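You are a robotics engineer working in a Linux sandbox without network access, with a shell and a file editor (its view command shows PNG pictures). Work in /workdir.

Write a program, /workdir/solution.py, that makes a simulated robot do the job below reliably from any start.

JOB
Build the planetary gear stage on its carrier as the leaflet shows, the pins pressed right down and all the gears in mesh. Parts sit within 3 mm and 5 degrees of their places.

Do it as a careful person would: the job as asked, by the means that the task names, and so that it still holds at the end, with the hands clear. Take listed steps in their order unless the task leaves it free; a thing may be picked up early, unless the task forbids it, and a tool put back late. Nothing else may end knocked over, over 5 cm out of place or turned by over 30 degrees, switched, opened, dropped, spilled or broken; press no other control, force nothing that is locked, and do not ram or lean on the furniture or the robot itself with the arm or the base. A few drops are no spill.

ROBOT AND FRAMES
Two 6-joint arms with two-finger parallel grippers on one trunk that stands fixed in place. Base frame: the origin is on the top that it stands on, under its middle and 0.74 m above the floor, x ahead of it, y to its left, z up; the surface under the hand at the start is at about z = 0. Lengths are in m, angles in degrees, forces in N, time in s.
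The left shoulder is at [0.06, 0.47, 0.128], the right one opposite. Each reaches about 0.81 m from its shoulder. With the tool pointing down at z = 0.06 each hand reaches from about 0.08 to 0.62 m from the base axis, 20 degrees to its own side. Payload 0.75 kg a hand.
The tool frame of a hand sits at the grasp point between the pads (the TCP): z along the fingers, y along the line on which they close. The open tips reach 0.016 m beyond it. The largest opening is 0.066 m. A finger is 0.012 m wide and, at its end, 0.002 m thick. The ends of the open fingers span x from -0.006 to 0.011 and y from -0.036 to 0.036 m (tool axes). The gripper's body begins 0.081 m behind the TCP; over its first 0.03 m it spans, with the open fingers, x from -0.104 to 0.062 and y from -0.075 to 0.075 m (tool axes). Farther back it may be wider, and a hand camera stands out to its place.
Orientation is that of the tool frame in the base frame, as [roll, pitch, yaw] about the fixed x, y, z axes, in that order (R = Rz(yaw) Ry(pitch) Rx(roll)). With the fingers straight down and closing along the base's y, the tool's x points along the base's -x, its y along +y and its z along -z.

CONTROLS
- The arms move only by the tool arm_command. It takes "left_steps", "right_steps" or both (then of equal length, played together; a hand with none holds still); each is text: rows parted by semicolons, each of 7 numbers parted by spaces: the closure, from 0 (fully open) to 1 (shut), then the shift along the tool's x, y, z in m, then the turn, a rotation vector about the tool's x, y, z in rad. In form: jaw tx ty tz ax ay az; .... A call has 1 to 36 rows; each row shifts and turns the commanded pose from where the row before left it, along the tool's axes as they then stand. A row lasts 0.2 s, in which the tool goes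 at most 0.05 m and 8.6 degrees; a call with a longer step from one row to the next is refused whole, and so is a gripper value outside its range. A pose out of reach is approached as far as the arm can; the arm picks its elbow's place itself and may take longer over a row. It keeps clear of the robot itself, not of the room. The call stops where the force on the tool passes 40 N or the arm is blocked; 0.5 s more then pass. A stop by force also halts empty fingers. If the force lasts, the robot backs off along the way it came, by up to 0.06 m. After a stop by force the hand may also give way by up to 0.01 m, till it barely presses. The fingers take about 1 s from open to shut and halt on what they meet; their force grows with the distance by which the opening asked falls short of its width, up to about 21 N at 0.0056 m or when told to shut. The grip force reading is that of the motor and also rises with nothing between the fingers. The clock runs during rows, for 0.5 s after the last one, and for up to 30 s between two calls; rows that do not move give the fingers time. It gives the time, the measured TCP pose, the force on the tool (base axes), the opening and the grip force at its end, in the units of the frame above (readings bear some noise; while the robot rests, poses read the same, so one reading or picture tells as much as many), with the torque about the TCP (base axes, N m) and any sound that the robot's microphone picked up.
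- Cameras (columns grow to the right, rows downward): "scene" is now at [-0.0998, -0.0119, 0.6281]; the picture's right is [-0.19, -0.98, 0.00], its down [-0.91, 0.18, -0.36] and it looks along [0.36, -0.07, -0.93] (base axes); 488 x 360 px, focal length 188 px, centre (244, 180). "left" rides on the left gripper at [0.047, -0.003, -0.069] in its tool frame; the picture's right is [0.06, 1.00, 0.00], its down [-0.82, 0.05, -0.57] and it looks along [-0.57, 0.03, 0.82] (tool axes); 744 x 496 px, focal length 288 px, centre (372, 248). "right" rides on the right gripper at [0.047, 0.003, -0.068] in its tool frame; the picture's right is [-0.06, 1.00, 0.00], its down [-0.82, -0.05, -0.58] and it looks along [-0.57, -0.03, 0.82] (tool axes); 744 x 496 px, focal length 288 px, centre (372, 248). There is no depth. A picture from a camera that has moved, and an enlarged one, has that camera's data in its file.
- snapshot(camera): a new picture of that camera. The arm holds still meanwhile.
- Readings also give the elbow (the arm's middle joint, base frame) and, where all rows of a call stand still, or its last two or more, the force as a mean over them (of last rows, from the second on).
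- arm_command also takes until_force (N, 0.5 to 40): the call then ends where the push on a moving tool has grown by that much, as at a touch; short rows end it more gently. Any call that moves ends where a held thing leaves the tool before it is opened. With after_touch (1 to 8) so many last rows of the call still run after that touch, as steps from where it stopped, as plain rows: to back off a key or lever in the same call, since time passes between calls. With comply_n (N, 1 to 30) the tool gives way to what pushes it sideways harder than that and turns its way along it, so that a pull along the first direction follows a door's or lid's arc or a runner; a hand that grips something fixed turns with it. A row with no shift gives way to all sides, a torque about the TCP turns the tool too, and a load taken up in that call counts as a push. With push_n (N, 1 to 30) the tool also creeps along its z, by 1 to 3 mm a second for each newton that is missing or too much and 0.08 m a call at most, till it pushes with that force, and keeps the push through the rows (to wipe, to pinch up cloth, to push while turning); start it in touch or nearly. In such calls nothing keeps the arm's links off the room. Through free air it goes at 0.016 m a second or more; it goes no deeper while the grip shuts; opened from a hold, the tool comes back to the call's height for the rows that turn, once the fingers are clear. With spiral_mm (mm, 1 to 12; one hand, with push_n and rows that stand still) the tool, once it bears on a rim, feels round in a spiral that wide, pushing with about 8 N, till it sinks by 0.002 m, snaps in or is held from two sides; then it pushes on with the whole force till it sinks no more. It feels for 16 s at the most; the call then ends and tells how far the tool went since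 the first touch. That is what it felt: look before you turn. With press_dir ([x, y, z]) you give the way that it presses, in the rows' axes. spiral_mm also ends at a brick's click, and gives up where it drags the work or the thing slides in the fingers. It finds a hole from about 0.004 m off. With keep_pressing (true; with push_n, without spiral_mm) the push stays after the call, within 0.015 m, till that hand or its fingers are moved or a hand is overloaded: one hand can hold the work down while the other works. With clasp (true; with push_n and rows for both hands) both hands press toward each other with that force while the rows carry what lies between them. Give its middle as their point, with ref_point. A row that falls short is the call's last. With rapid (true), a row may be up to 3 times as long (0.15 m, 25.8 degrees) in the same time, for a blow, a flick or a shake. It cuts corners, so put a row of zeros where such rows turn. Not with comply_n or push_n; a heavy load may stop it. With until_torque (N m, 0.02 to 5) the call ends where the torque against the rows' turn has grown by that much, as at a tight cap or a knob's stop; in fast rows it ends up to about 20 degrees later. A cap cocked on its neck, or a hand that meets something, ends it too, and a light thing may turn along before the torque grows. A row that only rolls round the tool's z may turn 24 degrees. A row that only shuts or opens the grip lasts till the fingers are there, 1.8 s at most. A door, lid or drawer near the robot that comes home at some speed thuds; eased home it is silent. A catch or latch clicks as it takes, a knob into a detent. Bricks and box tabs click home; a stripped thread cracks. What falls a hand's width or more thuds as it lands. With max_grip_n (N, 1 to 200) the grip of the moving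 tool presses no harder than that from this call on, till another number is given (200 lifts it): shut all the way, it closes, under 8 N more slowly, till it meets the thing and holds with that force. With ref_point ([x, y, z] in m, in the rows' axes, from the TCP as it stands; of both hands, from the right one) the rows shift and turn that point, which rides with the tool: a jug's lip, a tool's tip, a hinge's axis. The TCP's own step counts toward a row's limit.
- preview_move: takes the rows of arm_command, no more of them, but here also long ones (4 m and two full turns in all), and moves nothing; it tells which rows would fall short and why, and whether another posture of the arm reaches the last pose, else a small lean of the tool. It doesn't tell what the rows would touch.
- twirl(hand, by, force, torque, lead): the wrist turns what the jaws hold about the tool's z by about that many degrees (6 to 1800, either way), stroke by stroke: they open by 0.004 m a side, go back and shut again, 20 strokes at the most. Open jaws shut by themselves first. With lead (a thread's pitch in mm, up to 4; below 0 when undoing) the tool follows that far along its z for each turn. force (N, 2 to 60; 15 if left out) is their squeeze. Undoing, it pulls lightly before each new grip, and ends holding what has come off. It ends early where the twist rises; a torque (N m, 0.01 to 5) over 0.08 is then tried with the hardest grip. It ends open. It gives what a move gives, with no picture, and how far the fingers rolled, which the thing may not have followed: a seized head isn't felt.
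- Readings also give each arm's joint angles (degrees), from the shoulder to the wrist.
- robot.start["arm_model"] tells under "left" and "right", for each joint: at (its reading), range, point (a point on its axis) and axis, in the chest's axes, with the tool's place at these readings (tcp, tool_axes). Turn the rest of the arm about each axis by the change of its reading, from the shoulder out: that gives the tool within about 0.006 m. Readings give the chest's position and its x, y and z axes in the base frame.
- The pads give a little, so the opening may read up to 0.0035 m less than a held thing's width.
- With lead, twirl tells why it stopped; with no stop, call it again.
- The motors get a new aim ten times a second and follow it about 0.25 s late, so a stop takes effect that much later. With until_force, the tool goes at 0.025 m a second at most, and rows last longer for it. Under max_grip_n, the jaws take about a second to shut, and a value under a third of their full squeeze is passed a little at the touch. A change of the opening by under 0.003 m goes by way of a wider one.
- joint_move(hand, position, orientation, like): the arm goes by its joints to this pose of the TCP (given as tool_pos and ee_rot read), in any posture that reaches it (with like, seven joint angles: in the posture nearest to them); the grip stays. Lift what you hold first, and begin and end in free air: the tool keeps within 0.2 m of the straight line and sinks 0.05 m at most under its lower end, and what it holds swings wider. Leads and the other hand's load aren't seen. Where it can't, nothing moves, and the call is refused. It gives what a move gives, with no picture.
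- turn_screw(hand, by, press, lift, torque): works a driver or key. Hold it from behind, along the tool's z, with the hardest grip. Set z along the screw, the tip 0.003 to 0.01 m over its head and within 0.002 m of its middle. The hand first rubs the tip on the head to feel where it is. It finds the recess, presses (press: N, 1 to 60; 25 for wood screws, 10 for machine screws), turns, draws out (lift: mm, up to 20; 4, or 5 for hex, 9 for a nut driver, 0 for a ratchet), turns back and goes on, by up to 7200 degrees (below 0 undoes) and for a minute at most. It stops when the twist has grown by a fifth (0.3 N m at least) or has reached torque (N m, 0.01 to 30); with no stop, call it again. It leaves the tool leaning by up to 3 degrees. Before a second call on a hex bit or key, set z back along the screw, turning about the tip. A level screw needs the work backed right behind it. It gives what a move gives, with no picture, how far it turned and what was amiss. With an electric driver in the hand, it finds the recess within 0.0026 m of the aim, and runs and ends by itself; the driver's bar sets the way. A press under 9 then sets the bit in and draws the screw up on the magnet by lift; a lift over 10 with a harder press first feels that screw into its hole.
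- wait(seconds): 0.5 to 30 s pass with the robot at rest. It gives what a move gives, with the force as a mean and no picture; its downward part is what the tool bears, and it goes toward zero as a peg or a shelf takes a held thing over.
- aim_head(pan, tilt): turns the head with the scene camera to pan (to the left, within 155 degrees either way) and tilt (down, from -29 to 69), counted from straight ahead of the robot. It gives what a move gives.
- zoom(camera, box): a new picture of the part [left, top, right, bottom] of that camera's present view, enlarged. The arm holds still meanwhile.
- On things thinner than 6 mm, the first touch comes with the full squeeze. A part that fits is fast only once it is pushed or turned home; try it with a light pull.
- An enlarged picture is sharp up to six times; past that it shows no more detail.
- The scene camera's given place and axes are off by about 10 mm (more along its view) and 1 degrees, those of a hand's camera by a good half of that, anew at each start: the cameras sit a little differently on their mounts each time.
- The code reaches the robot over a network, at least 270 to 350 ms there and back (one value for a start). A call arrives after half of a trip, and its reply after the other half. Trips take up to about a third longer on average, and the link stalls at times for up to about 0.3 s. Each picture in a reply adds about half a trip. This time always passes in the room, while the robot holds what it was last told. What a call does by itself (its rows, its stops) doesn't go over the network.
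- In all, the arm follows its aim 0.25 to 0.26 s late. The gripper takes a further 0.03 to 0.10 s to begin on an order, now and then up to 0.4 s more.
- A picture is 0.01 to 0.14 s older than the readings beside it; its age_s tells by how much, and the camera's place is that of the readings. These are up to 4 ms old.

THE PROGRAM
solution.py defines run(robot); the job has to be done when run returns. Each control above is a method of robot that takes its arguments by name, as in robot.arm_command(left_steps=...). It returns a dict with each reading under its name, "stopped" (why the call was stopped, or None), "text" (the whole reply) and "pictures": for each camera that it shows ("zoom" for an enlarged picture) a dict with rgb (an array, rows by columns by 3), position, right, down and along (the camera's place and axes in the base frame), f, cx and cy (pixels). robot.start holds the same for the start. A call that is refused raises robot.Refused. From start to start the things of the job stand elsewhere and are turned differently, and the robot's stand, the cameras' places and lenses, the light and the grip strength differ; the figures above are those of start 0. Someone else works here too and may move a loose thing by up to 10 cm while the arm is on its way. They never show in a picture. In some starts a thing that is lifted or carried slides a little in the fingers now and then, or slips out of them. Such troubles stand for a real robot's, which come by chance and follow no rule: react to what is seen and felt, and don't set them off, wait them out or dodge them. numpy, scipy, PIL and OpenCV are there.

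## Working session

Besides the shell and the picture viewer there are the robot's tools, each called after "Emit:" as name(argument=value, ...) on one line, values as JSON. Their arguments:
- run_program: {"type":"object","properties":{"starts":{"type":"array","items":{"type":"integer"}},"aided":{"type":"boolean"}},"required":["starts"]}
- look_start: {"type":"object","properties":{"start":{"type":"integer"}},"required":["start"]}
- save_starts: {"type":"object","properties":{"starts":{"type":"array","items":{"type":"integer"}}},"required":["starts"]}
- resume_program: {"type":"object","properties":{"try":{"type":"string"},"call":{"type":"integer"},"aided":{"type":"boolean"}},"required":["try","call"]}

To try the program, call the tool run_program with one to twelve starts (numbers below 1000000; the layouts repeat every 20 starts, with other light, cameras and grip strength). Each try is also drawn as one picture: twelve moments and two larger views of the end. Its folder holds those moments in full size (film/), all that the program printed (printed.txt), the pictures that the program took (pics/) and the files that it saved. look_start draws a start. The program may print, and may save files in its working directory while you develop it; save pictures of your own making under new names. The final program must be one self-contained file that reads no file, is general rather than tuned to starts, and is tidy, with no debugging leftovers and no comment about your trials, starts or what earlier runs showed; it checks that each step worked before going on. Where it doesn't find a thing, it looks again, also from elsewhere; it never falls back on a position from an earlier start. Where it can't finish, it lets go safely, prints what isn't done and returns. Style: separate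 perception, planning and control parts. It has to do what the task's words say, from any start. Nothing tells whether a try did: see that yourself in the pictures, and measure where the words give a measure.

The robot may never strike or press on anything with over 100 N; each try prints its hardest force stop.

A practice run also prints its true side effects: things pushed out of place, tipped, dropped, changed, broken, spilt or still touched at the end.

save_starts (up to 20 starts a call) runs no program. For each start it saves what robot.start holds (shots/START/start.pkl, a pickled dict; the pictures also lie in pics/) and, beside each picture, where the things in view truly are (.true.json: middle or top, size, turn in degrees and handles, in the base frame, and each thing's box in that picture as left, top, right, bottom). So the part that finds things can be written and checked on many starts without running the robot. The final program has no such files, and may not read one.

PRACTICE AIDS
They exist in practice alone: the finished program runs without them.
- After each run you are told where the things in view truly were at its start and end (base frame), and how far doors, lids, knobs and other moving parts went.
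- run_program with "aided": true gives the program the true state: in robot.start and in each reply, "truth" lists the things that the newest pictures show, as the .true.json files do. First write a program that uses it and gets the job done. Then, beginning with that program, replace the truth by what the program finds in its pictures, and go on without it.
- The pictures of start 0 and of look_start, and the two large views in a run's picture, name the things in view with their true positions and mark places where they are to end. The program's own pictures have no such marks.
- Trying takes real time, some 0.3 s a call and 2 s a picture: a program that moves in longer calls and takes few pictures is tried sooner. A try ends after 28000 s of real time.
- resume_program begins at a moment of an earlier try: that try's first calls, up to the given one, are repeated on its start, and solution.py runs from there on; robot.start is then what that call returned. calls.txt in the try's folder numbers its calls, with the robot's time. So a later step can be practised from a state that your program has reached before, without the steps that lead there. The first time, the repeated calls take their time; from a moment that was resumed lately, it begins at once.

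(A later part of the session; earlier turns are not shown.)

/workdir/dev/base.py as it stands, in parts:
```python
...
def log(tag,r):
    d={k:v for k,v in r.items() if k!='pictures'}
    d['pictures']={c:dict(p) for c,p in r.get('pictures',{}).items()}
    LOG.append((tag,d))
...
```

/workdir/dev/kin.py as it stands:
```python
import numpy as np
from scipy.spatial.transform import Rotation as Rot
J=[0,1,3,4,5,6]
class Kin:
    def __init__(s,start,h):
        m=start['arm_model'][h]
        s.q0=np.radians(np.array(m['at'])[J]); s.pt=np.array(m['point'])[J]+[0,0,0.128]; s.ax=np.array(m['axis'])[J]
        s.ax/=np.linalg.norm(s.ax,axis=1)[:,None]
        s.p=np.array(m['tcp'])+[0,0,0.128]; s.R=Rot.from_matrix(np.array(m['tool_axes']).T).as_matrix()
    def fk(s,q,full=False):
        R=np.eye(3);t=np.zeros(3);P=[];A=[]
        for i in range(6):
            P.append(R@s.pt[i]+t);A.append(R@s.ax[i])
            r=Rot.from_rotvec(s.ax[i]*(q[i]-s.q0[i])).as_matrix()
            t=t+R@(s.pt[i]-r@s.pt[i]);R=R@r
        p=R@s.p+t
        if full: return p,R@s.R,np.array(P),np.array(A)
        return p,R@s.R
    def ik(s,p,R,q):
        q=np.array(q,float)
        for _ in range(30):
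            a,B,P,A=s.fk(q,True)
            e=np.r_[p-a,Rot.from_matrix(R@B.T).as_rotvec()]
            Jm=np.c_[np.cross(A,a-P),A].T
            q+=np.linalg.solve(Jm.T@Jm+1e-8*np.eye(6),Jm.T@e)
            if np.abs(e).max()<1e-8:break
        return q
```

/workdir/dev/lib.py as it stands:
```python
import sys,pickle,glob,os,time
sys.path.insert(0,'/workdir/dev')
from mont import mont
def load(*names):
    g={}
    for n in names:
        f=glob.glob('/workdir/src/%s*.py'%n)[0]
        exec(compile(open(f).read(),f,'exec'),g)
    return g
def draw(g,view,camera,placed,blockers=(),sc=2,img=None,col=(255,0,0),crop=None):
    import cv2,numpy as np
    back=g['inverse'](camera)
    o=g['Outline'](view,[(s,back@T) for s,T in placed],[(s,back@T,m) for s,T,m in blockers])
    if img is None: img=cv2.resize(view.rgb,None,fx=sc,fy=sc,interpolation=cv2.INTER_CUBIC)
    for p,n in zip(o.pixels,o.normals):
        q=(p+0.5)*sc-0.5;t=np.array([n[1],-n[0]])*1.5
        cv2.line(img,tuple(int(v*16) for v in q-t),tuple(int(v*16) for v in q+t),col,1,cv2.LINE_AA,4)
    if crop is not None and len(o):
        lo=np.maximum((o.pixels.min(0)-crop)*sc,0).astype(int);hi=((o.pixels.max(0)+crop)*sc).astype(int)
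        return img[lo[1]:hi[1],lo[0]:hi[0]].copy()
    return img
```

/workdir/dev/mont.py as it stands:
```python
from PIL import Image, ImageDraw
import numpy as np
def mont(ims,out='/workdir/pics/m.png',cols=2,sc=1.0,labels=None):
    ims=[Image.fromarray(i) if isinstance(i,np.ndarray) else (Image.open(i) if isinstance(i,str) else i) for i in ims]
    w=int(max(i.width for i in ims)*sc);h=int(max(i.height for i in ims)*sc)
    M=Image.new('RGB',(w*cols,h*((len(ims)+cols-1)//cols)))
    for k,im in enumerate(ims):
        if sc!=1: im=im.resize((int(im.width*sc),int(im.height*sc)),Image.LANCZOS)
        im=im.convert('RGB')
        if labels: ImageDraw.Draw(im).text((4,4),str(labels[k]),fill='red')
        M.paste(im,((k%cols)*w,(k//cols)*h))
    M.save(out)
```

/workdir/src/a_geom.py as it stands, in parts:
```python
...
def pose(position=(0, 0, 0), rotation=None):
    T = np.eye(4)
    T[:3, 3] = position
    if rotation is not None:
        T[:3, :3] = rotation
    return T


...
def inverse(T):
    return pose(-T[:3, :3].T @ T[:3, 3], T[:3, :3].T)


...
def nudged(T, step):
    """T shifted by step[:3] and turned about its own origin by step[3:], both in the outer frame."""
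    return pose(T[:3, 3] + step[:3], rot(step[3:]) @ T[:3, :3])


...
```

View /workdir/pics/m.png

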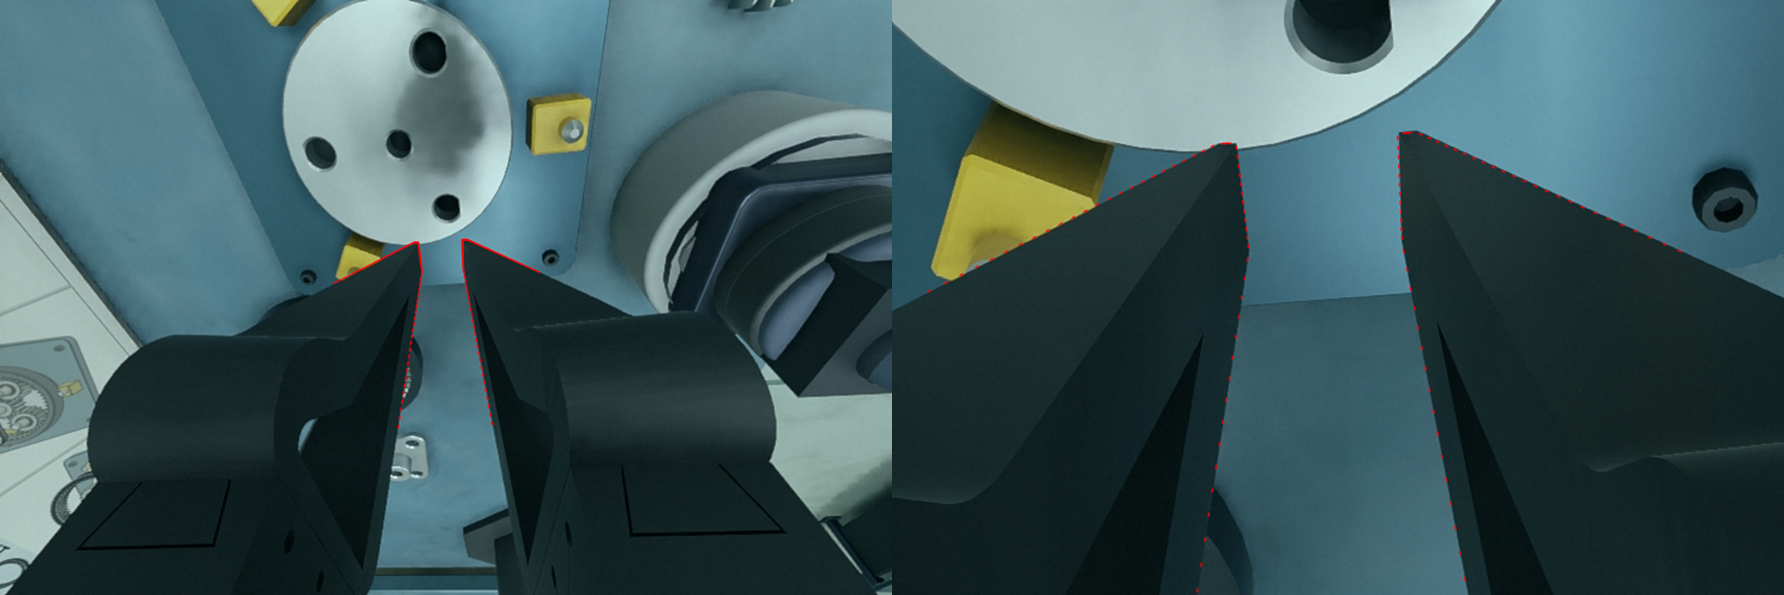

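```bash
cd /workdir/dev; cat > stiff.py <<'E'
from lib import *
g=load('a_','b_');globals().update(g)
from kin import Kin,J
np.set_printoptions(precision=3,suppress=True,linewidth=200)
def tool(r,h): return pose(r[h+'_tool_pos'],Rotation.from_euler('xyz',r[h+'_ee_rot'],degrees=True).as_matrix())
for run in('005_start1','005_start21','005_start41'):
  L=pickle.load(open(f'../runs/{run}/log.pkl','rb'))
  for h in ('right','left'):
    k=Kin(L[0][1],h);S=tool(L[0][1],h)
    D=[]
    for t,r in L:
        if 'cmd' in r:
            hh='right' if np.linalg.norm(r['cmd'][0]-r['right_tool_pos'])<np.linalg.norm(r['cmd'][0]-r['left_tool_pos']) else 'left'
            if hh!=h: continue
            if h=='left' and len(D)<4: D.append(None);continue
            if h=='left' and len(D)<7: D.append(None);continue
            if h+'_mean force' not in r: continue
            T=tool(r,h);q=k.ik(T[:3,3],T[:3,:3],np.radians(np.array(r[h+'_joint angles'])[J]))
            p,R,P,A=k.fk(q,True);Jm=np.c_[np.cross(A,p-P),A]
            tau=Jm@np.r_[r[h+'_mean force'],r[h+'_wrist_torque']]
            if abs(r[h+'_force'][2])<10: D.append((q,tau,pose(*r['cmd'])))
    D=[d for d in D if d is not None and d[0][2]>0.5]
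    def res(x,ret=False):
        A=nudged(S,x[:6]*[MM,MM,MM,DEG,DEG,DEG])@inverse(S)
        E=[];T=[]
        for q,tau,C in D:
            C=A@C;E.append(np.degrees(k.ik(C[:3,3],C[:3,:3],q)-q));T.append(tau)
        E=np.array(E);T=np.array(T)
        out=T+E*x[6:12]
        if ret:return out,E,T
        return (out/[.1,.1,.1,.05,.05,.03]).ravel()
    s=least_squares(res,np.r_[np.zeros(6),np.ones(6)],loss='soft_l1')
    o,E,T=res(s.x,True)
    print(run,h,len(D),'anchor',s.x[:6],'start rot',L[0][1][h+'_ee_rot'],'K Nm/deg',s.x[6:],'\n   res',o.std(0),'mean',o.mean(0),'\n   lag max',E.max(0),'min',E.min(0))
    if run=='005_start21':
        for d,e in list(zip(D,E))[-14:]: print('      ',np.degrees(d[0]).round(0),e)
E
python3 stiff.py
```

```text
005_start1 right 34 anchor [  5.68  -90.678  11.2    -3.41   -3.577 -28.452] start rot [-179.7, -0.6, -180.0] K Nm/deg [ 0.001 -0.376  3.32   0.002 -2.389 -0.001] 
   res [0.151 0.826 1.43  0.108 1.509 0.029] mean [-0.023 -0.022 -0.221 -0.003  0.026 -0.   ] 
   lag max [-23.83    1.993   0.924  -3.399   0.639   6.467] min [-26.87   -1.456  -1.166  -5.614  -0.618   2.298]
005_start1 left 27 anchor [0.981 1.038 0.055 1.143 0.912 1.349] start rot [179.8, -0.7, -180.0] K Nm/deg [1. 1. 1. 1. 1. 1.] 
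   res [0.611 2.687 5.809 0.539 3.102 1.582] mean [ -2.96    3.471 -10.46    6.106   7.908  -6.246] 
   lag max [-2.175  9.919  8.987  6.951 14.641 -3.127] min [ -4.797  -4.802 -22.205   4.888  -0.684 -10.668]
005_start21 right 34 anchor [-3.332 -2.831  5.198  0.391 -0.628 -0.445] start rot [-179.7, -0.6, -180.0] K Nm/deg [ 0.14   0.011  4.296  0.204 -0.424  0.01 ] 
   res [0.144 0.792 1.352 0.071 1.479 0.028] mean [-0.006  0.18   0.336 -0.003  0.016  0.001] 
   lag max [ 0.467 -0.67   0.868  0.402  0.656  0.96 ] min [-0.25  -2.718 -0.8   -0.452 -0.6    0.076]
       [79. 24. 79. -1. 77. -0.] [ 0.159 -1.029  0.668  0.258 -0.03   0.344]
       [82. 23. 81. -4. 81. -4.] [ 0.151 -2.351  0.567 -0.113 -0.12   0.205]
       [80. 24. 80. -1. 77. -1.] [-0.14  -1.059 -0.312  0.171 -0.317  0.668]
       [76. 27. 77.  3. 73.  3.] [ 0.031 -1.286 -0.095  0.402 -0.276  0.594]
       [79. 26. 79. -1. 77. -0.] [ 0.229 -2.626  0.609 -0.038  0.124  0.379]
       [82. 27. 77. -5. 81.  3.] [ 0.179 -1.091 -0.282 -0.013  0.099  0.612]
       [80. 25. 79. -1. 77. -0.] [-0.038 -2.402  0.451  0.275 -0.338  0.448]
       [76. 23. 82.  3. 73. -4.] [ 0.144 -2.291 -0.011  0.244  0.156  0.076]
       [79. 24. 80. -1. 77. -1.] [ 0.212 -0.967 -0.451 -0.037  0.331  0.96 ]
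       [ 48. -19. 134.  -0.  65.  48.] [-0.049 -0.891  0.424  0.02  -0.043  0.287]
       [ 48. -19. 134.  -0.  64. -42.] [-0.014 -0.816  0.191  0.111  0.325  0.281]
       [ 36. -28. 139.  -0.  68. -10.] [-0.25  -1.063  0.195  0.073  0.656  0.266]
       [ 69.  -2. 126.  -0.  56.  10.] [ 0.246 -0.927  0.63  -0.188 -0.337  0.395]
       [ 70.  -5. 131.  -0.  54.  10.] [-0.109 -0.947  0.766 -0.202 -0.453  0.257]
005_start21 left 29 anchor [ 1.821  0.859  1.077  0.729 -0.329  0.179] start rot [179.9, -0.8, -180.0] K Nm/deg [1.    1.    1.    1.    1.    0.999] 
   res [0.953 2.143 3.342 0.623 2.081 1.936] mean [-1.934  0.981 -5.656  4.328  4.669 -5.628] 
   lag max [-1.121  3.581  0.518  6.128  7.937 -3.259] min [ -4.343  -4.284 -10.182   3.344   2.433 -11.366]
       [85. 41. 55. -8. 89.  2.] [-1.58  -0.791 -4.019  3.61   4.486 -5.303]
       [82. 41. 54. -5. 85.  6.] [-1.705  1.885 -5.618  4.346  4.959 -4.686]
       [79. 43. 52. -1. 80.  9.] [-1.338  2.506 -6.527  4.594  5.47  -4.135]
       [82. 43. 53. -5. 85.  6.] [-1.486 -0.21  -4.661  4.242  4.962 -5.159]
       [85. 44. 51. -8. 89. 10.] [-1.51   1.014 -4.661  3.927  4.276 -4.791]
       [82. 43. 54. -5. 85.  6.] [-1.623 -0.005 -5.183  4.42   5.038 -5.421]
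       [79. 40. 56. -1. 80.  2.] [-1.572  0.613 -5.696  4.846  5.301 -4.833]
       [82. 41. 54. -5. 84.  6.] [-1.525  1.711 -5.817  4.251  5.313 -5.026]
       [68. 17. 90. -4. 71. 13.] [-2.364  3.126 -5.839  3.696  5.24  -6.365]
       [66. 16. 97. -4. 65. 40.] [-2.266  2.924 -5.082  3.773  4.903 -6.43 ]
       [ 59.  -4. 129.  -5.  52.   5.] [-4.071  2.651 -4.881  3.777  5.512 -9.183]
       [ 56.  -8. 131.  -4.  54.  61.] [-3.972  3.54  -5.657  3.564  5.633 -8.731]
       [101.   5. 126.  -6.  49.  19.] [ -4.343  -4.284  -0.008   6.128   4.45  -11.366]
       [ 99.   6. 122.  -6.  52.  46.] [ -4.314  -3.24   -0.763   6.082   4.63  -10.945]
005_start41 right 34 anchor [-12.264   1.253  12.885  -2.436  -4.881  -2.139] start rot [-179.5, -0.5, -180.0] K Nm/deg [ 0.062 -0.365  4.048  0.001 -0.068 -0.   ] 
   res [0.136 0.76  1.557 0.097 1.498 0.035] mean [-0.001  0.002 -0.182 -0.005 -0.04  -0.003] 
   lag max [ 3.103  1.898  0.749 -4.291  0.833  7.242] min [-0.828 -2.218 -0.822 -6.301 -0.85   2.479]
005_start41 left 28 anchor [10.409 25.168 -2.942  2.364 -2.186  6.22 ] start rot [179.2, -0.4, 179.7] K Nm/deg [ 0.015 -0.501 -0.503 -0.013  0.002  0.018] 
   res [0.265 0.75  2.197 0.09  1.883 0.027] mean [ 0.007 -0.103  0.252  0.023 -0.478  0.006] 
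   lag max [-2.378  1.876 -0.489  4.263  7.716  0.992] min [-3.183 -1.787 -3.866 -0.505  3.575 -2.064]
```

```bash
cd /workdir/dev; python3 - <<'E'
s=open('stiff.py').read()
s=s.replace("D.append((q,tau,pose(*r['cmd'])))","D.append((q,(Jm,np.r_[r[h+'_mean force'],r[h+'_wrist_torque']]),pose(*r['cmd'])))")
a=s.index('    def res');
s=s[:a]+'''    if h=='left':continue
    def res(x,ret=False):
        A=nudged(S,x[:6]*[MM,MM,MM,DEG,DEG,DEG])@inverse(S)
        E=[];O=[];W=[]
        for q,(Jm,w),C in D:
            C=A@C;e=np.degrees(k.ik(C[:3,3],C[:3,:3],q)-q);E.append(e)
            tau=-e*x[6:12]
            sc=np.r_[1,1,1,[np.exp(x[12])]*3]
            B=Jm*sc
            wp=sc*np.linalg.solve(B.T@B+np.exp(x[13])*np.eye(6),B.T@tau)
            O.append(w-wp);W.append(w)
        O=np.array(O)
        if ret:return O,np.array(E),np.array(W)
        return np.r_[(O/[.4,.4,.4,.04,.04,.04]).ravel(),x[:6]/[3,3,3,.5,.5,.5]]
    s=least_squares(res,np.r_[np.zeros(6),[4,2,2,.5,.5,.3],-3,-6],loss='soft_l1')
    o,E,W=res(s.x,True)
    print(run,h,len(D),'anchor',s.x[:6],'start rot',L[0][1][h+'_ee_rot'],'K Nm/deg',s.x[6:12],np.exp(s.x[12:]),'\\n   res',o.std(0),'of',W.std(0),'mean',o.mean(0),'\\n   lag max',E.max(0),'min',E.min(0))
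'''
open('stiff.py','w').write(s)
E
python3 stiff.py
```

```text
005_start1 right 34 anchor [-2.007  0.24   1.682 -0.669 -0.473 -0.187] start rot [-179.7, -0.6, -180.0] K Nm/deg [0.721 1.349 5.986 1.12  1.804 0.293] [0.01  0.001] 
   res [1.21  4.623 1.549 0.17  0.074 0.025] of [1.491 7.648 2.121 0.19  0.093 0.029] mean [-0.218  0.163  0.136 -0.007 -0.007 -0.007] 
   lag max [0.833 0.62  0.9   0.333 0.46  1.298] min [-0.136 -1.527 -1.081 -0.653 -0.645 -0.056]
005_start21 right 34 anchor [-1.449  0.246  1.544 -0.276 -0.466 -0.327] start rot [-179.7, -0.6, -180.0] K Nm/deg [0.399 1.122 6.334 0.83  1.854 0.225] [0. 0.] 
   res [1.032 4.516 1.414 0.18  0.062 0.032] of [1.548 7.795 2.064 0.193 0.077 0.033] mean [ 0.171  0.645  0.096  0.013  0.005 -0.004] 
   lag max [0.397 0.367 0.803 0.422 0.253 0.831] min [-0.21  -1.681 -0.862 -0.411 -0.943 -0.112]
005_start41 right 34 anchor [-2.647  0.521  3.881 -0.323 -1.237 -0.185] start rot [-179.5, -0.5, -180.0] K Nm/deg [0.479 1.332 6.684 0.186 2.396 0.183] [0. 0.] 
   res [1.02  4.792 1.635 0.183 0.072 0.032] of [1.544 7.738 1.977 0.188 0.078 0.037] mean [ 0.141  0.66   0.249  0.018 -0.01  -0.001] 
   lag max [ 1.042  0.446  0.778 -0.337  0.31   1.795] min [-0.178 -1.533 -0.768 -1.282 -0.957  0.032]
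```

```bash
cd /workdir; ls; ls src dev runs; cat src/a_geom.py
```

```text
dev
pics
runs
shots
solution.py
src
start0
dev:
base.py
cams0.pkl
fingba.py
fixba.py
fixgeo.py
kin.py
kinfit.py
lib.py
mont.py
stiff.py

runs:
002_start1
003_start1
004_start1
005_start1
005_start21
005_start41

src:
a_geom.py
b_edges.py
import math

import cv2
import numpy as np
from scipy.optimize import least_squares
from scipy.spatial.transform import Rotation

MM = 1e-3
DEG = math.pi / 180
UP = np.array([0.0, 0.0, 1.0])


# ======================================================================================
# Geometry: poses are 4 x 4 matrices, lengths are in metres, angles in radians
# ======================================================================================

def rot(vector):
    return cv2.Rodrigues(np.array(vector, float).reshape(3, 1))[0]


def rotvec(matrix):
    return Rotation.from_matrix(matrix[:3, :3]).as_rotvec()


def pose(position=(0, 0, 0), rotation=None):
    T = np.eye(4)
    T[:3, 3] = position
    if rotation is not None:
        T[:3, :3] = rotation
    return T


def upright(x, y, z=0.0, yaw=0.0):
    return pose((x, y, z), rot(UP * yaw))


def inverse(T):
    return pose(-T[:3, :3].T @ T[:3, 3], T[:3, :3].T)


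def carry(T, points):
    return np.asarray(points, float) @ T[:3, :3].T + T[:3, 3]


def nudged(T, step):
    """T shifted by step[:3] and turned about its own origin by step[3:], both in the outer frame."""
    return pose(T[:3, 3] + step[:3], rot(step[3:]) @ T[:3, :3])


def difference(A, B):
    """The step that nudges B to A."""
    return np.r_[A[:3, 3] - B[:3, 3], rotvec(A[:3, :3] @ B[:3, :3].T)]


def raised(T, height):
    return nudged(T, np.r_[UP * height, 0, 0, 0])


def unit(v):
    return v / np.maximum(np.linalg.norm(v, axis=-1, keepdims=True), 1e-12)


def heading(angle):
    return np.array([math.cos(angle), math.sin(angle), 0.0])


def bearing(v):
    return math.atan2(v[1], v[0])


def wrap(angle, period=2 * math.pi):
    return (angle + period / 2) % period - period / 2


def lean(T):
    """Angle between the z axis of a pose and the vertical."""
    return math.acos(np.clip(T[2, 2], -1, 1))


def turn_between(a, b):
    axis = np.cross(a, b)
    return rot(unit(axis) * math.atan2(np.linalg.norm(axis), a @ b))
```

```bash
cd /workdir; cat src/b_edges.py; cat dev/lib.py dev/mont.py
```

```text
# ======================================================================================
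# Perception: edge models and their fit to pictures
# ======================================================================================

# What an edge looks like when crossed outward: the change of (brightness, warmth).
ANY, DARKER, LIGHTER, BLUER = (0, 0), (-1, 0), (1, 0), (0, -1)


class Shape:
    """Sample points on the edges of a thing, with the solids that can hide them."""

    def __init__(self):
        self.samples = np.zeros((0, 12))    # point, tangent, outward direction, look, weight
        self.barrels = []                   # round walls, whose outline depends on the view
        self.tubes = []
        self.prisms = []

    def add(self, points, tangents, outward, look, weight):
        n = len(points)
        block = np.c_[points, np.broadcast_to(tangents, (n, 3)), np.broadcast_to(outward, (n, 3)),
                      np.tile([*look, weight], (n, 1))]
        self.samples = np.r_[self.samples, block]

    def circle(self, radius, z, look=ANY, at=(0, 0), count=36, weight=1.0, arc=(0, 2 * math.pi)):
        a = arc[0] + (np.arange(count) + 0.5) / count * (arc[1] - arc[0])
        out = np.c_[np.cos(a), np.sin(a), 0 * a]
        self.add(radius * out + [at[0], at[1], z], np.cross(UP, out), out, look, weight)

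    def line(self, a, b, outward, look=ANY, count=10, weight=1.0):
        a, b = np.array(a, float), np.array(b, float)
        s = (np.arange(count)[:, None] + 0.5) / count
        self.add(a + s * (b - a), unit(b - a), outward, look, weight)

    def barrel(self, radius, z0, z1, look=ANY, at=(0, 0), count=8, weight=1.0):
        self.barrels.append((np.array(at[:2], float), radius, z0, z1, look, count, weight))

    def tube(self, inner, outer, z0, z1, at=(0, 0)):
        self.tubes.append((np.array(at[:2], float), inner, outer, z0, z1))

    def prism(self, corners, z0, z1):
        """A solid over a convex outline whose corners run counter-clockwise."""
        c = np.array(corners, float)[:, :2]
        side = np.roll(c, -1, 0) - c
        normals = unit(np.c_[side[:, 1], -side[:, 0], np.zeros(len(c))])
        planes = np.c_[normals, -(normals[:, :2] * c).sum(1)]
        self.prisms.append(np.r_[planes, [[0, 0, 1, -z1], [0, 0, -1, z0]]])

    def seen_from(self, eye):
        """All edge samples for a camera at eye (in the shape's frame)."""
        outline = Shape()
        for at, radius, z0, z1, look, count, weight in self.barrels:
            to_eye = eye[:2] - at
            distance = np.linalg.norm(to_eye)
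            if distance > 1.3 * radius:
                for side in (-1, 1):
                    out = heading(bearing(to_eye) + side * math.acos(radius / distance))
                    foot = np.r_[at, 0] + radius * out
                    outline.line(foot + UP * z0, foot + UP * z1, out, look, count, weight)
        return np.r_[self.samples, outline.samples]

    def hides(self, points, eye, grow):
        """Which points the solids, grown by a margin, hide from eye (all in the shape's frame)."""
        ray = eye - points
        hidden = np.zeros(len(points), bool)
        rise = np.where(np.abs(ray[:, 2]) < 1e-9, 1e-9, ray[:, 2])
        run = np.maximum((ray[:, :2] ** 2).sum(1), 1e-12)
        for at, inner, outer, z0, z1 in self.tubes:
            a, b = (z0 - grow - points[:, 2]) / rise, (z1 + grow - points[:, 2]) / rise
            near, far = np.maximum(np.minimum(a, b), 0), np.minimum(np.maximum(a, b), 1)
            offset = points[:, :2] - at
            closest = np.clip(-(offset * ray[:, :2]).sum(1) / run, near, far)
            radii = [np.linalg.norm(offset + t[:, None] * ray[:, :2], axis=1) for t in (closest, near, far)]
            hidden |= (far > near) & (radii[0] < outer + grow) & (np.maximum(radii[1], radii[2]) > inner - grow)
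        for planes in self.prisms:
            height = points @ planes[:, :3].T + planes[:, 3] - grow
            slope = ray @ planes[:, :3].T
            slope[np.abs(slope) < 1e-12] = 1e-12
            t = -height / slope
            near = np.maximum(np.where(slope < 0, t, -np.inf).max(1), 0)
            far = np.minimum(np.where(slope > 0, t, np.inf).min(1), 1)
            hidden |= far > near
        return hidden


class View:
    """A picture, with its brightness and warmth gradients."""

    def __init__(self, picture):
        self.rgb = np.asarray(picture["rgb"])[:, :, :3]
        self.f = float(picture["f"])
        self.centre = np.array([picture["cx"], picture["cy"]], float) - 0.5
        self.size = np.array(self.rgb.shape[1::-1])
        axes = np.array([picture["right"], picture["down"], picture["along"]], float).T
        self.reported = pose(picture["position"], Rotation.from_matrix(axes).as_matrix())
        level = self.rgb.astype(np.float32) + 20
        self.channels = np.dstack([level.mean(2), 0.7 * np.log(level[..., 0] / level[..., 2])])
        self._gradients = {}

    def gradients(self, blur):
        """Gradients scaled to the size of a step; that of brightness is relative to its surroundings."""
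        if blur not in self._gradients:
            smooth = cv2.GaussianBlur(self.channels, (0, 0), blur)
            g = np.dstack([cv2.Sobel(smooth, -1, 1, 0), cv2.Sobel(smooth, -1, 0, 1)])
            g[..., ::2] /= cv2.GaussianBlur(self.channels[..., 0], (0, 0), 3 + 2 * blur)[..., None]
            self._gradients[blur] = g * (2.5 * math.hypot(blur, 0.9) / 8)
        return self._gradients[blur]

    def pixels(self, points):
        """Pixels of points given in the camera's frame."""
        return points[..., :2] / np.maximum(points[..., 2:], 1e-3) * self.f + self.centre

    def rays(self, pixels):
        flat = (np.atleast_2d(pixels) - self.centre) / self.f
        return np.c_[flat, np.ones(len(flat))]

    def contains(self, pixels, margin=3):
        return ((pixels > margin) & (pixels < self.size - 1 - margin)).all(-1)

    def sample(self, image, pixels):
        return cv2.remap(image, pixels.astype(np.float32), None, cv2.INTER_LINEAR)

    def edge_strength(self, pixels, normals, looks, blur):
        """How much the picture at pixels (n x m x 2) looks like the n expected edges."""
        g = self.sample(self.gradients(blur), pixels)
        nx, ny = normals[:, 0, None, None], normals[:, 1, None, None]
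        across, along = g[..., :2] * nx + g[..., 2:] * ny, g[..., :2] * ny - g[..., 2:] * nx
        signed = (across * looks[:, None, :]).sum(2)
        strength = np.where(looks.any(1)[:, None], signed, np.linalg.norm(across, axis=2))
        return strength - 0.5 * np.linalg.norm(along, axis=2)


def saturate(strength):
    strength = np.maximum(strength - 0.02, 0)
    return strength / (strength + 0.06)


class Outline:
    """The edges of placed shapes that a view shows. Poses here are in the camera's frame."""

    def __init__(self, view, placed, blockers=()):
        blocks = []
        for shape, T in placed:
            s = shape.seen_from(inverse(T)[:3, 3])
            R = T[:3, :3]
            blocks.append(np.c_[carry(T, s[:, :3]), s[:, 3:6] @ R.T, s[:, 6:9] @ R.T, s[:, 9:]])
        s = np.vstack(blocks)
        s = s[(s[:, 2] > 0.01) & view.contains(view.pixels(s[:, :3]))]
        for shape, T, grow in [(shape, T, -0.3 * MM) for shape, T in placed] + list(blockers):
            back = inverse(T)
            s = s[~shape.hides(carry(back, s[:, :3]), back[:3, 3], grow)]
        self.view, self.points, self.looks, self.weights = view, s[:, :3], s[:, 9:11], s[:, 11]
        self.pixels = view.pixels(self.points)
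        tangents = unit(view.pixels(self.points + 1e-5 * s[:, 3:6]) - self.pixels)
        normals = tangents[:, ::-1] * [1, -1]
        outward = ((view.pixels(self.points + 1e-5 * s[:, 6:9]) - self.pixels) * normals).sum(1)
        self.normals = normals * np.where(outward < 0, -1, 1)[:, None]

    def __len__(self):
        return len(self.points)

    def find_edges(self, reach):
        """Looks across every sample for edges within reach (pixels); keeps the best few."""
        step = max(0.5, reach / 14)
        blur = 0.8 if step < 0.9 else 1.5 if step < 1.8 else 3.0
        s = np.arange(-reach - step, reach + 1.5 * step, step)
        spots = self.pixels[:, None] + s[None, :, None] * self.normals[:, None]
        g = self.view.edge_strength(spots, self.normals, self.looks, blur)
        left, mid, right = g[:, :-2], g[:, 1:-1], g[:, 2:]
        peak = (mid > left) & (mid >= right) & self.view.contains(spots[:, 1:-1], 1)
        offset = s[1:-1] + step * 0.5 * (left - right) / np.minimum(left - 2 * mid + right, -1e-9)
        quality = np.where(peak, saturate(mid), 0)
        best = np.argsort(-quality, axis=1)[:, :4]
        self.offsets, self.quality = np.take_along_axis(offset, best, 1), np.take_along_axis(quality, best, 1)

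    def misfit(self, moved, spread):
        """Distance from each moved sample to its likeliest edge, and how much to trust that edge."""
        gap = self.offsets - ((self.view.pixels(moved) - self.pixels) * self.normals).sum(1)[:, None]
        trust = self.quality / (1 + (gap / spread) ** 2) ** 2
        best = trust.argmax(1)[:, None]
        return np.take_along_axis(gap, best, 1)[:, 0], np.take_along_axis(trust, best, 1)[:, 0]

    def slopes(self, moved):
        """Change of each sample's pixel across its edge with its position."""
        flat = moved[:, :2] / moved[:, 2:]
        return np.c_[self.normals, -(self.normals * flat).sum(1)] * self.view.f / moved[:, 2:]

    def best_shifts(self, reach, keep):
        """The shifts of the whole outline, in pixels, that lay it best on the picture's edges."""
        step = max(1.0, reach / 22)
        blur = 0.8 if step < 1.2 else 1.5 if step < 2.6 else 3.0
        s = np.arange(-reach, reach + step / 2, step)
        shifts = np.stack(np.meshgrid(s, s), -1).reshape(-1, 2)
        use = slice(None, None, 1 + len(self) // 200)
        g = self.view.edge_strength(self.pixels[use, None] + shifts, self.normals[use], self.looks[use], blur)
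        score = (self.weights[use] @ saturate(g)).reshape(len(s), -1).astype(np.float32)
        peaks = np.flatnonzero(score >= cv2.dilate(score, np.ones((5, 5))))
        return shifts[peaks[np.argsort(-score.ravel()[peaks])[:keep]]]


class Fit:
    """A fitted pose with its covariance, the share of its edges that were found, and their count."""

    def __init__(self, T, covariance=None, score=0.0, count=0):
        self.T, self.covariance, self.score, self.count = T, covariance, score, count


def refine(views, camera, members, start, guess, covariance, blockers, reaches):
    """Moves a rigid group of shapes from start onto the edges of views that share one camera pose.

    members are (shape, pose in the group); guess and covariance are the prior on the group's pose;
    blockers are (shape, pose, margin) of things that only hide; reaches are angles at the camera.
    """
    back = inverse(camera)
    blockers = [(shape, back @ T, grow) for shape, T, grow in blockers]
    prior = np.linalg.inv(covariance)
    T = start
    for reach in reaches:
        outlines = [Outline(v, [(shape, back @ T @ P) for shape, P in members], blockers) for v in views]
        outlines = [o for o in outlines if len(o)]
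        if sum(map(len, outlines)) < 10:
            return Fit(guess, covariance)
        for o in outlines:
            o.find_edges(max(reach * o.view.f, 2.5))
        undo = inverse(T) @ camera
        for share in (0.7, 0.5, 0.35, 0.25, 0.25):
            information, pull = prior.copy(), prior @ difference(guess, T)
            for o in outlines:
                spread = max(share * reach * o.view.f, 0.8)
                moved = carry(back @ T @ undo, o.points)
                gap, trust = o.misfit(moved, spread)
                slope = o.slopes(moved) @ camera[:3, :3].T
                rows = np.c_[slope, np.cross(carry(camera, moved) - T[:3, 3], slope)]
                weighted = rows.T * (trust * o.weights / spread ** 2)
                information += weighted @ rows
                pull += weighted @ gap
            T = nudged(T, np.linalg.solve(information, pull))
    found = sum(o.weights @ o.misfit(carry(back @ T @ undo, o.points), max(2.0, o.view.f / 300))[1] for o in outlines)
    total = sum(o.weights.sum() for o in outlines)
    return Fit(T, np.linalg.inv(information), found / total, total)


def shifted_starts(view, camera, members, start, covariance, blockers, search, keep):
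    """Poses near start whose outlines, shifted across the view by up to search, match it best."""
    back = inverse(camera)
    outline = Outline(view, [(shape, back @ start @ P) for shape, P in members],
                      [(shape, back @ T, grow) for shape, T, grow in blockers])
    if len(outline) < 10:
        return []
    slope = outline.slopes(outline.points) @ camera[:3, :3].T
    rows = np.c_[slope, np.cross(carry(camera, outline.points) - start[:3, 3], slope)]
    gain = np.linalg.solve(np.linalg.inv(covariance) + rows.T @ rows / 100, rows.T / 100)
    return [nudged(start, gain @ (outline.normals @ shift)) for shift in outline.best_shifts(search * view.f, keep)]


def fit_shapes(views, camera, members, guess, covariance, blockers=(), search=0.0, reach=0.02, draws=0):
    """The best refinement from the guess, from so many draws of the prior, and from shifts of these."""
    reaches = [r for r in (reach, reach / 2, reach / 4) if r > 0.006] + [0.005, 0.004]
    steps = np.random.default_rng(0).standard_normal((draws // 2, 6)) @ np.linalg.cholesky(covariance).T
    starts = [guess] + [nudged(guess, sign * step) for step in steps for sign in (1, -1)]
    if search:
        starts = [guess] + [T for start in starts for T in shifted_starts(
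            views[0], camera, members, start, covariance, blockers, search, 2 if draws else 4)]
    fits = [refine(views, camera, members, start, guess, covariance, blockers, reaches) for start in starts]
    most = max(max(fit.count for fit in fits), 1)
    return max(fits, key=lambda fit: fit.score * math.sqrt(fit.count / most))


def spread(shift, turn, rise=None, spin=None):
    """Covariance of a pose from the deviations of its level shift, tilt, rise and spin."""
    rise, spin = shift if rise is None else rise, turn if spin is None else spin
    return np.diag(np.array([shift, shift, rise, turn, turn, spin]) ** 2 + 1e-14)
import sys,pickle,glob,os,time
sys.path.insert(0,'/workdir/dev')
from mont import mont
def load(*names):
    g={}
    for n in names:
        f=glob.glob('/workdir/src/%s*.py'%n)[0]
        exec(compile(open(f).read(),f,'exec'),g)
    return g
def draw(g,view,camera,placed,blockers=(),sc=2,img=None,col=(255,0,0),crop=None):
    import cv2,numpy as np
    back=g['inverse'](camera)
    o=g['Outline'](view,[(s,back@T) for s,T in placed],[(s,back@T,m) for s,T,m in blockers])
    if img is None: img=cv2.resize(view.rgb,None,fx=sc,fy=sc,interpolation=cv2.INTER_CUBIC)
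    for p,n in zip(o.pixels,o.normals):
        q=(p+0.5)*sc-0.5;t=np.array([n[1],-n[0]])*1.5
        cv2.line(img,tuple(int(v*16) for v in q-t),tuple(int(v*16) for v in q+t),col,1,cv2.LINE_AA,4)
    if crop is not None and len(o):
        lo=np.maximum((o.pixels.min(0)-crop)*sc,0).astype(int);hi=((o.pixels.max(0)+crop)*sc).astype(int)
        return img[lo[1]:hi[1],lo[0]:hi[0]].copy()
    return img
from PIL import Image, ImageDraw
import numpy as np
def mont(ims,out='/workdir/pics/m.png',cols=2,sc=1.0,labels=None):
    ims=[Image.fromarray(i) if isinstance(i,np.ndarray) else (Image.open(i) if isinstance(i,str) else i) for i in ims]
    w=int(max(i.width for i in ims)*sc);h=int(max(i.height for i in ims)*sc)
    M=Image.new('RGB',(w*cols,h*((len(ims)+cols-1)//cols)))
    for k,im in enumerate(ims):
        if sc!=1: im=im.resize((int(im.width*sc),int(im.height*sc)),Image.LANCZOS)
        im=im.convert('RGB')
        if labels: ImageDraw.Draw(im).text((4,4),str(labels[k]),fill='red')
        M.paste(im,((k%cols)*w,(k//cols)*h))
    M.save(out)
```

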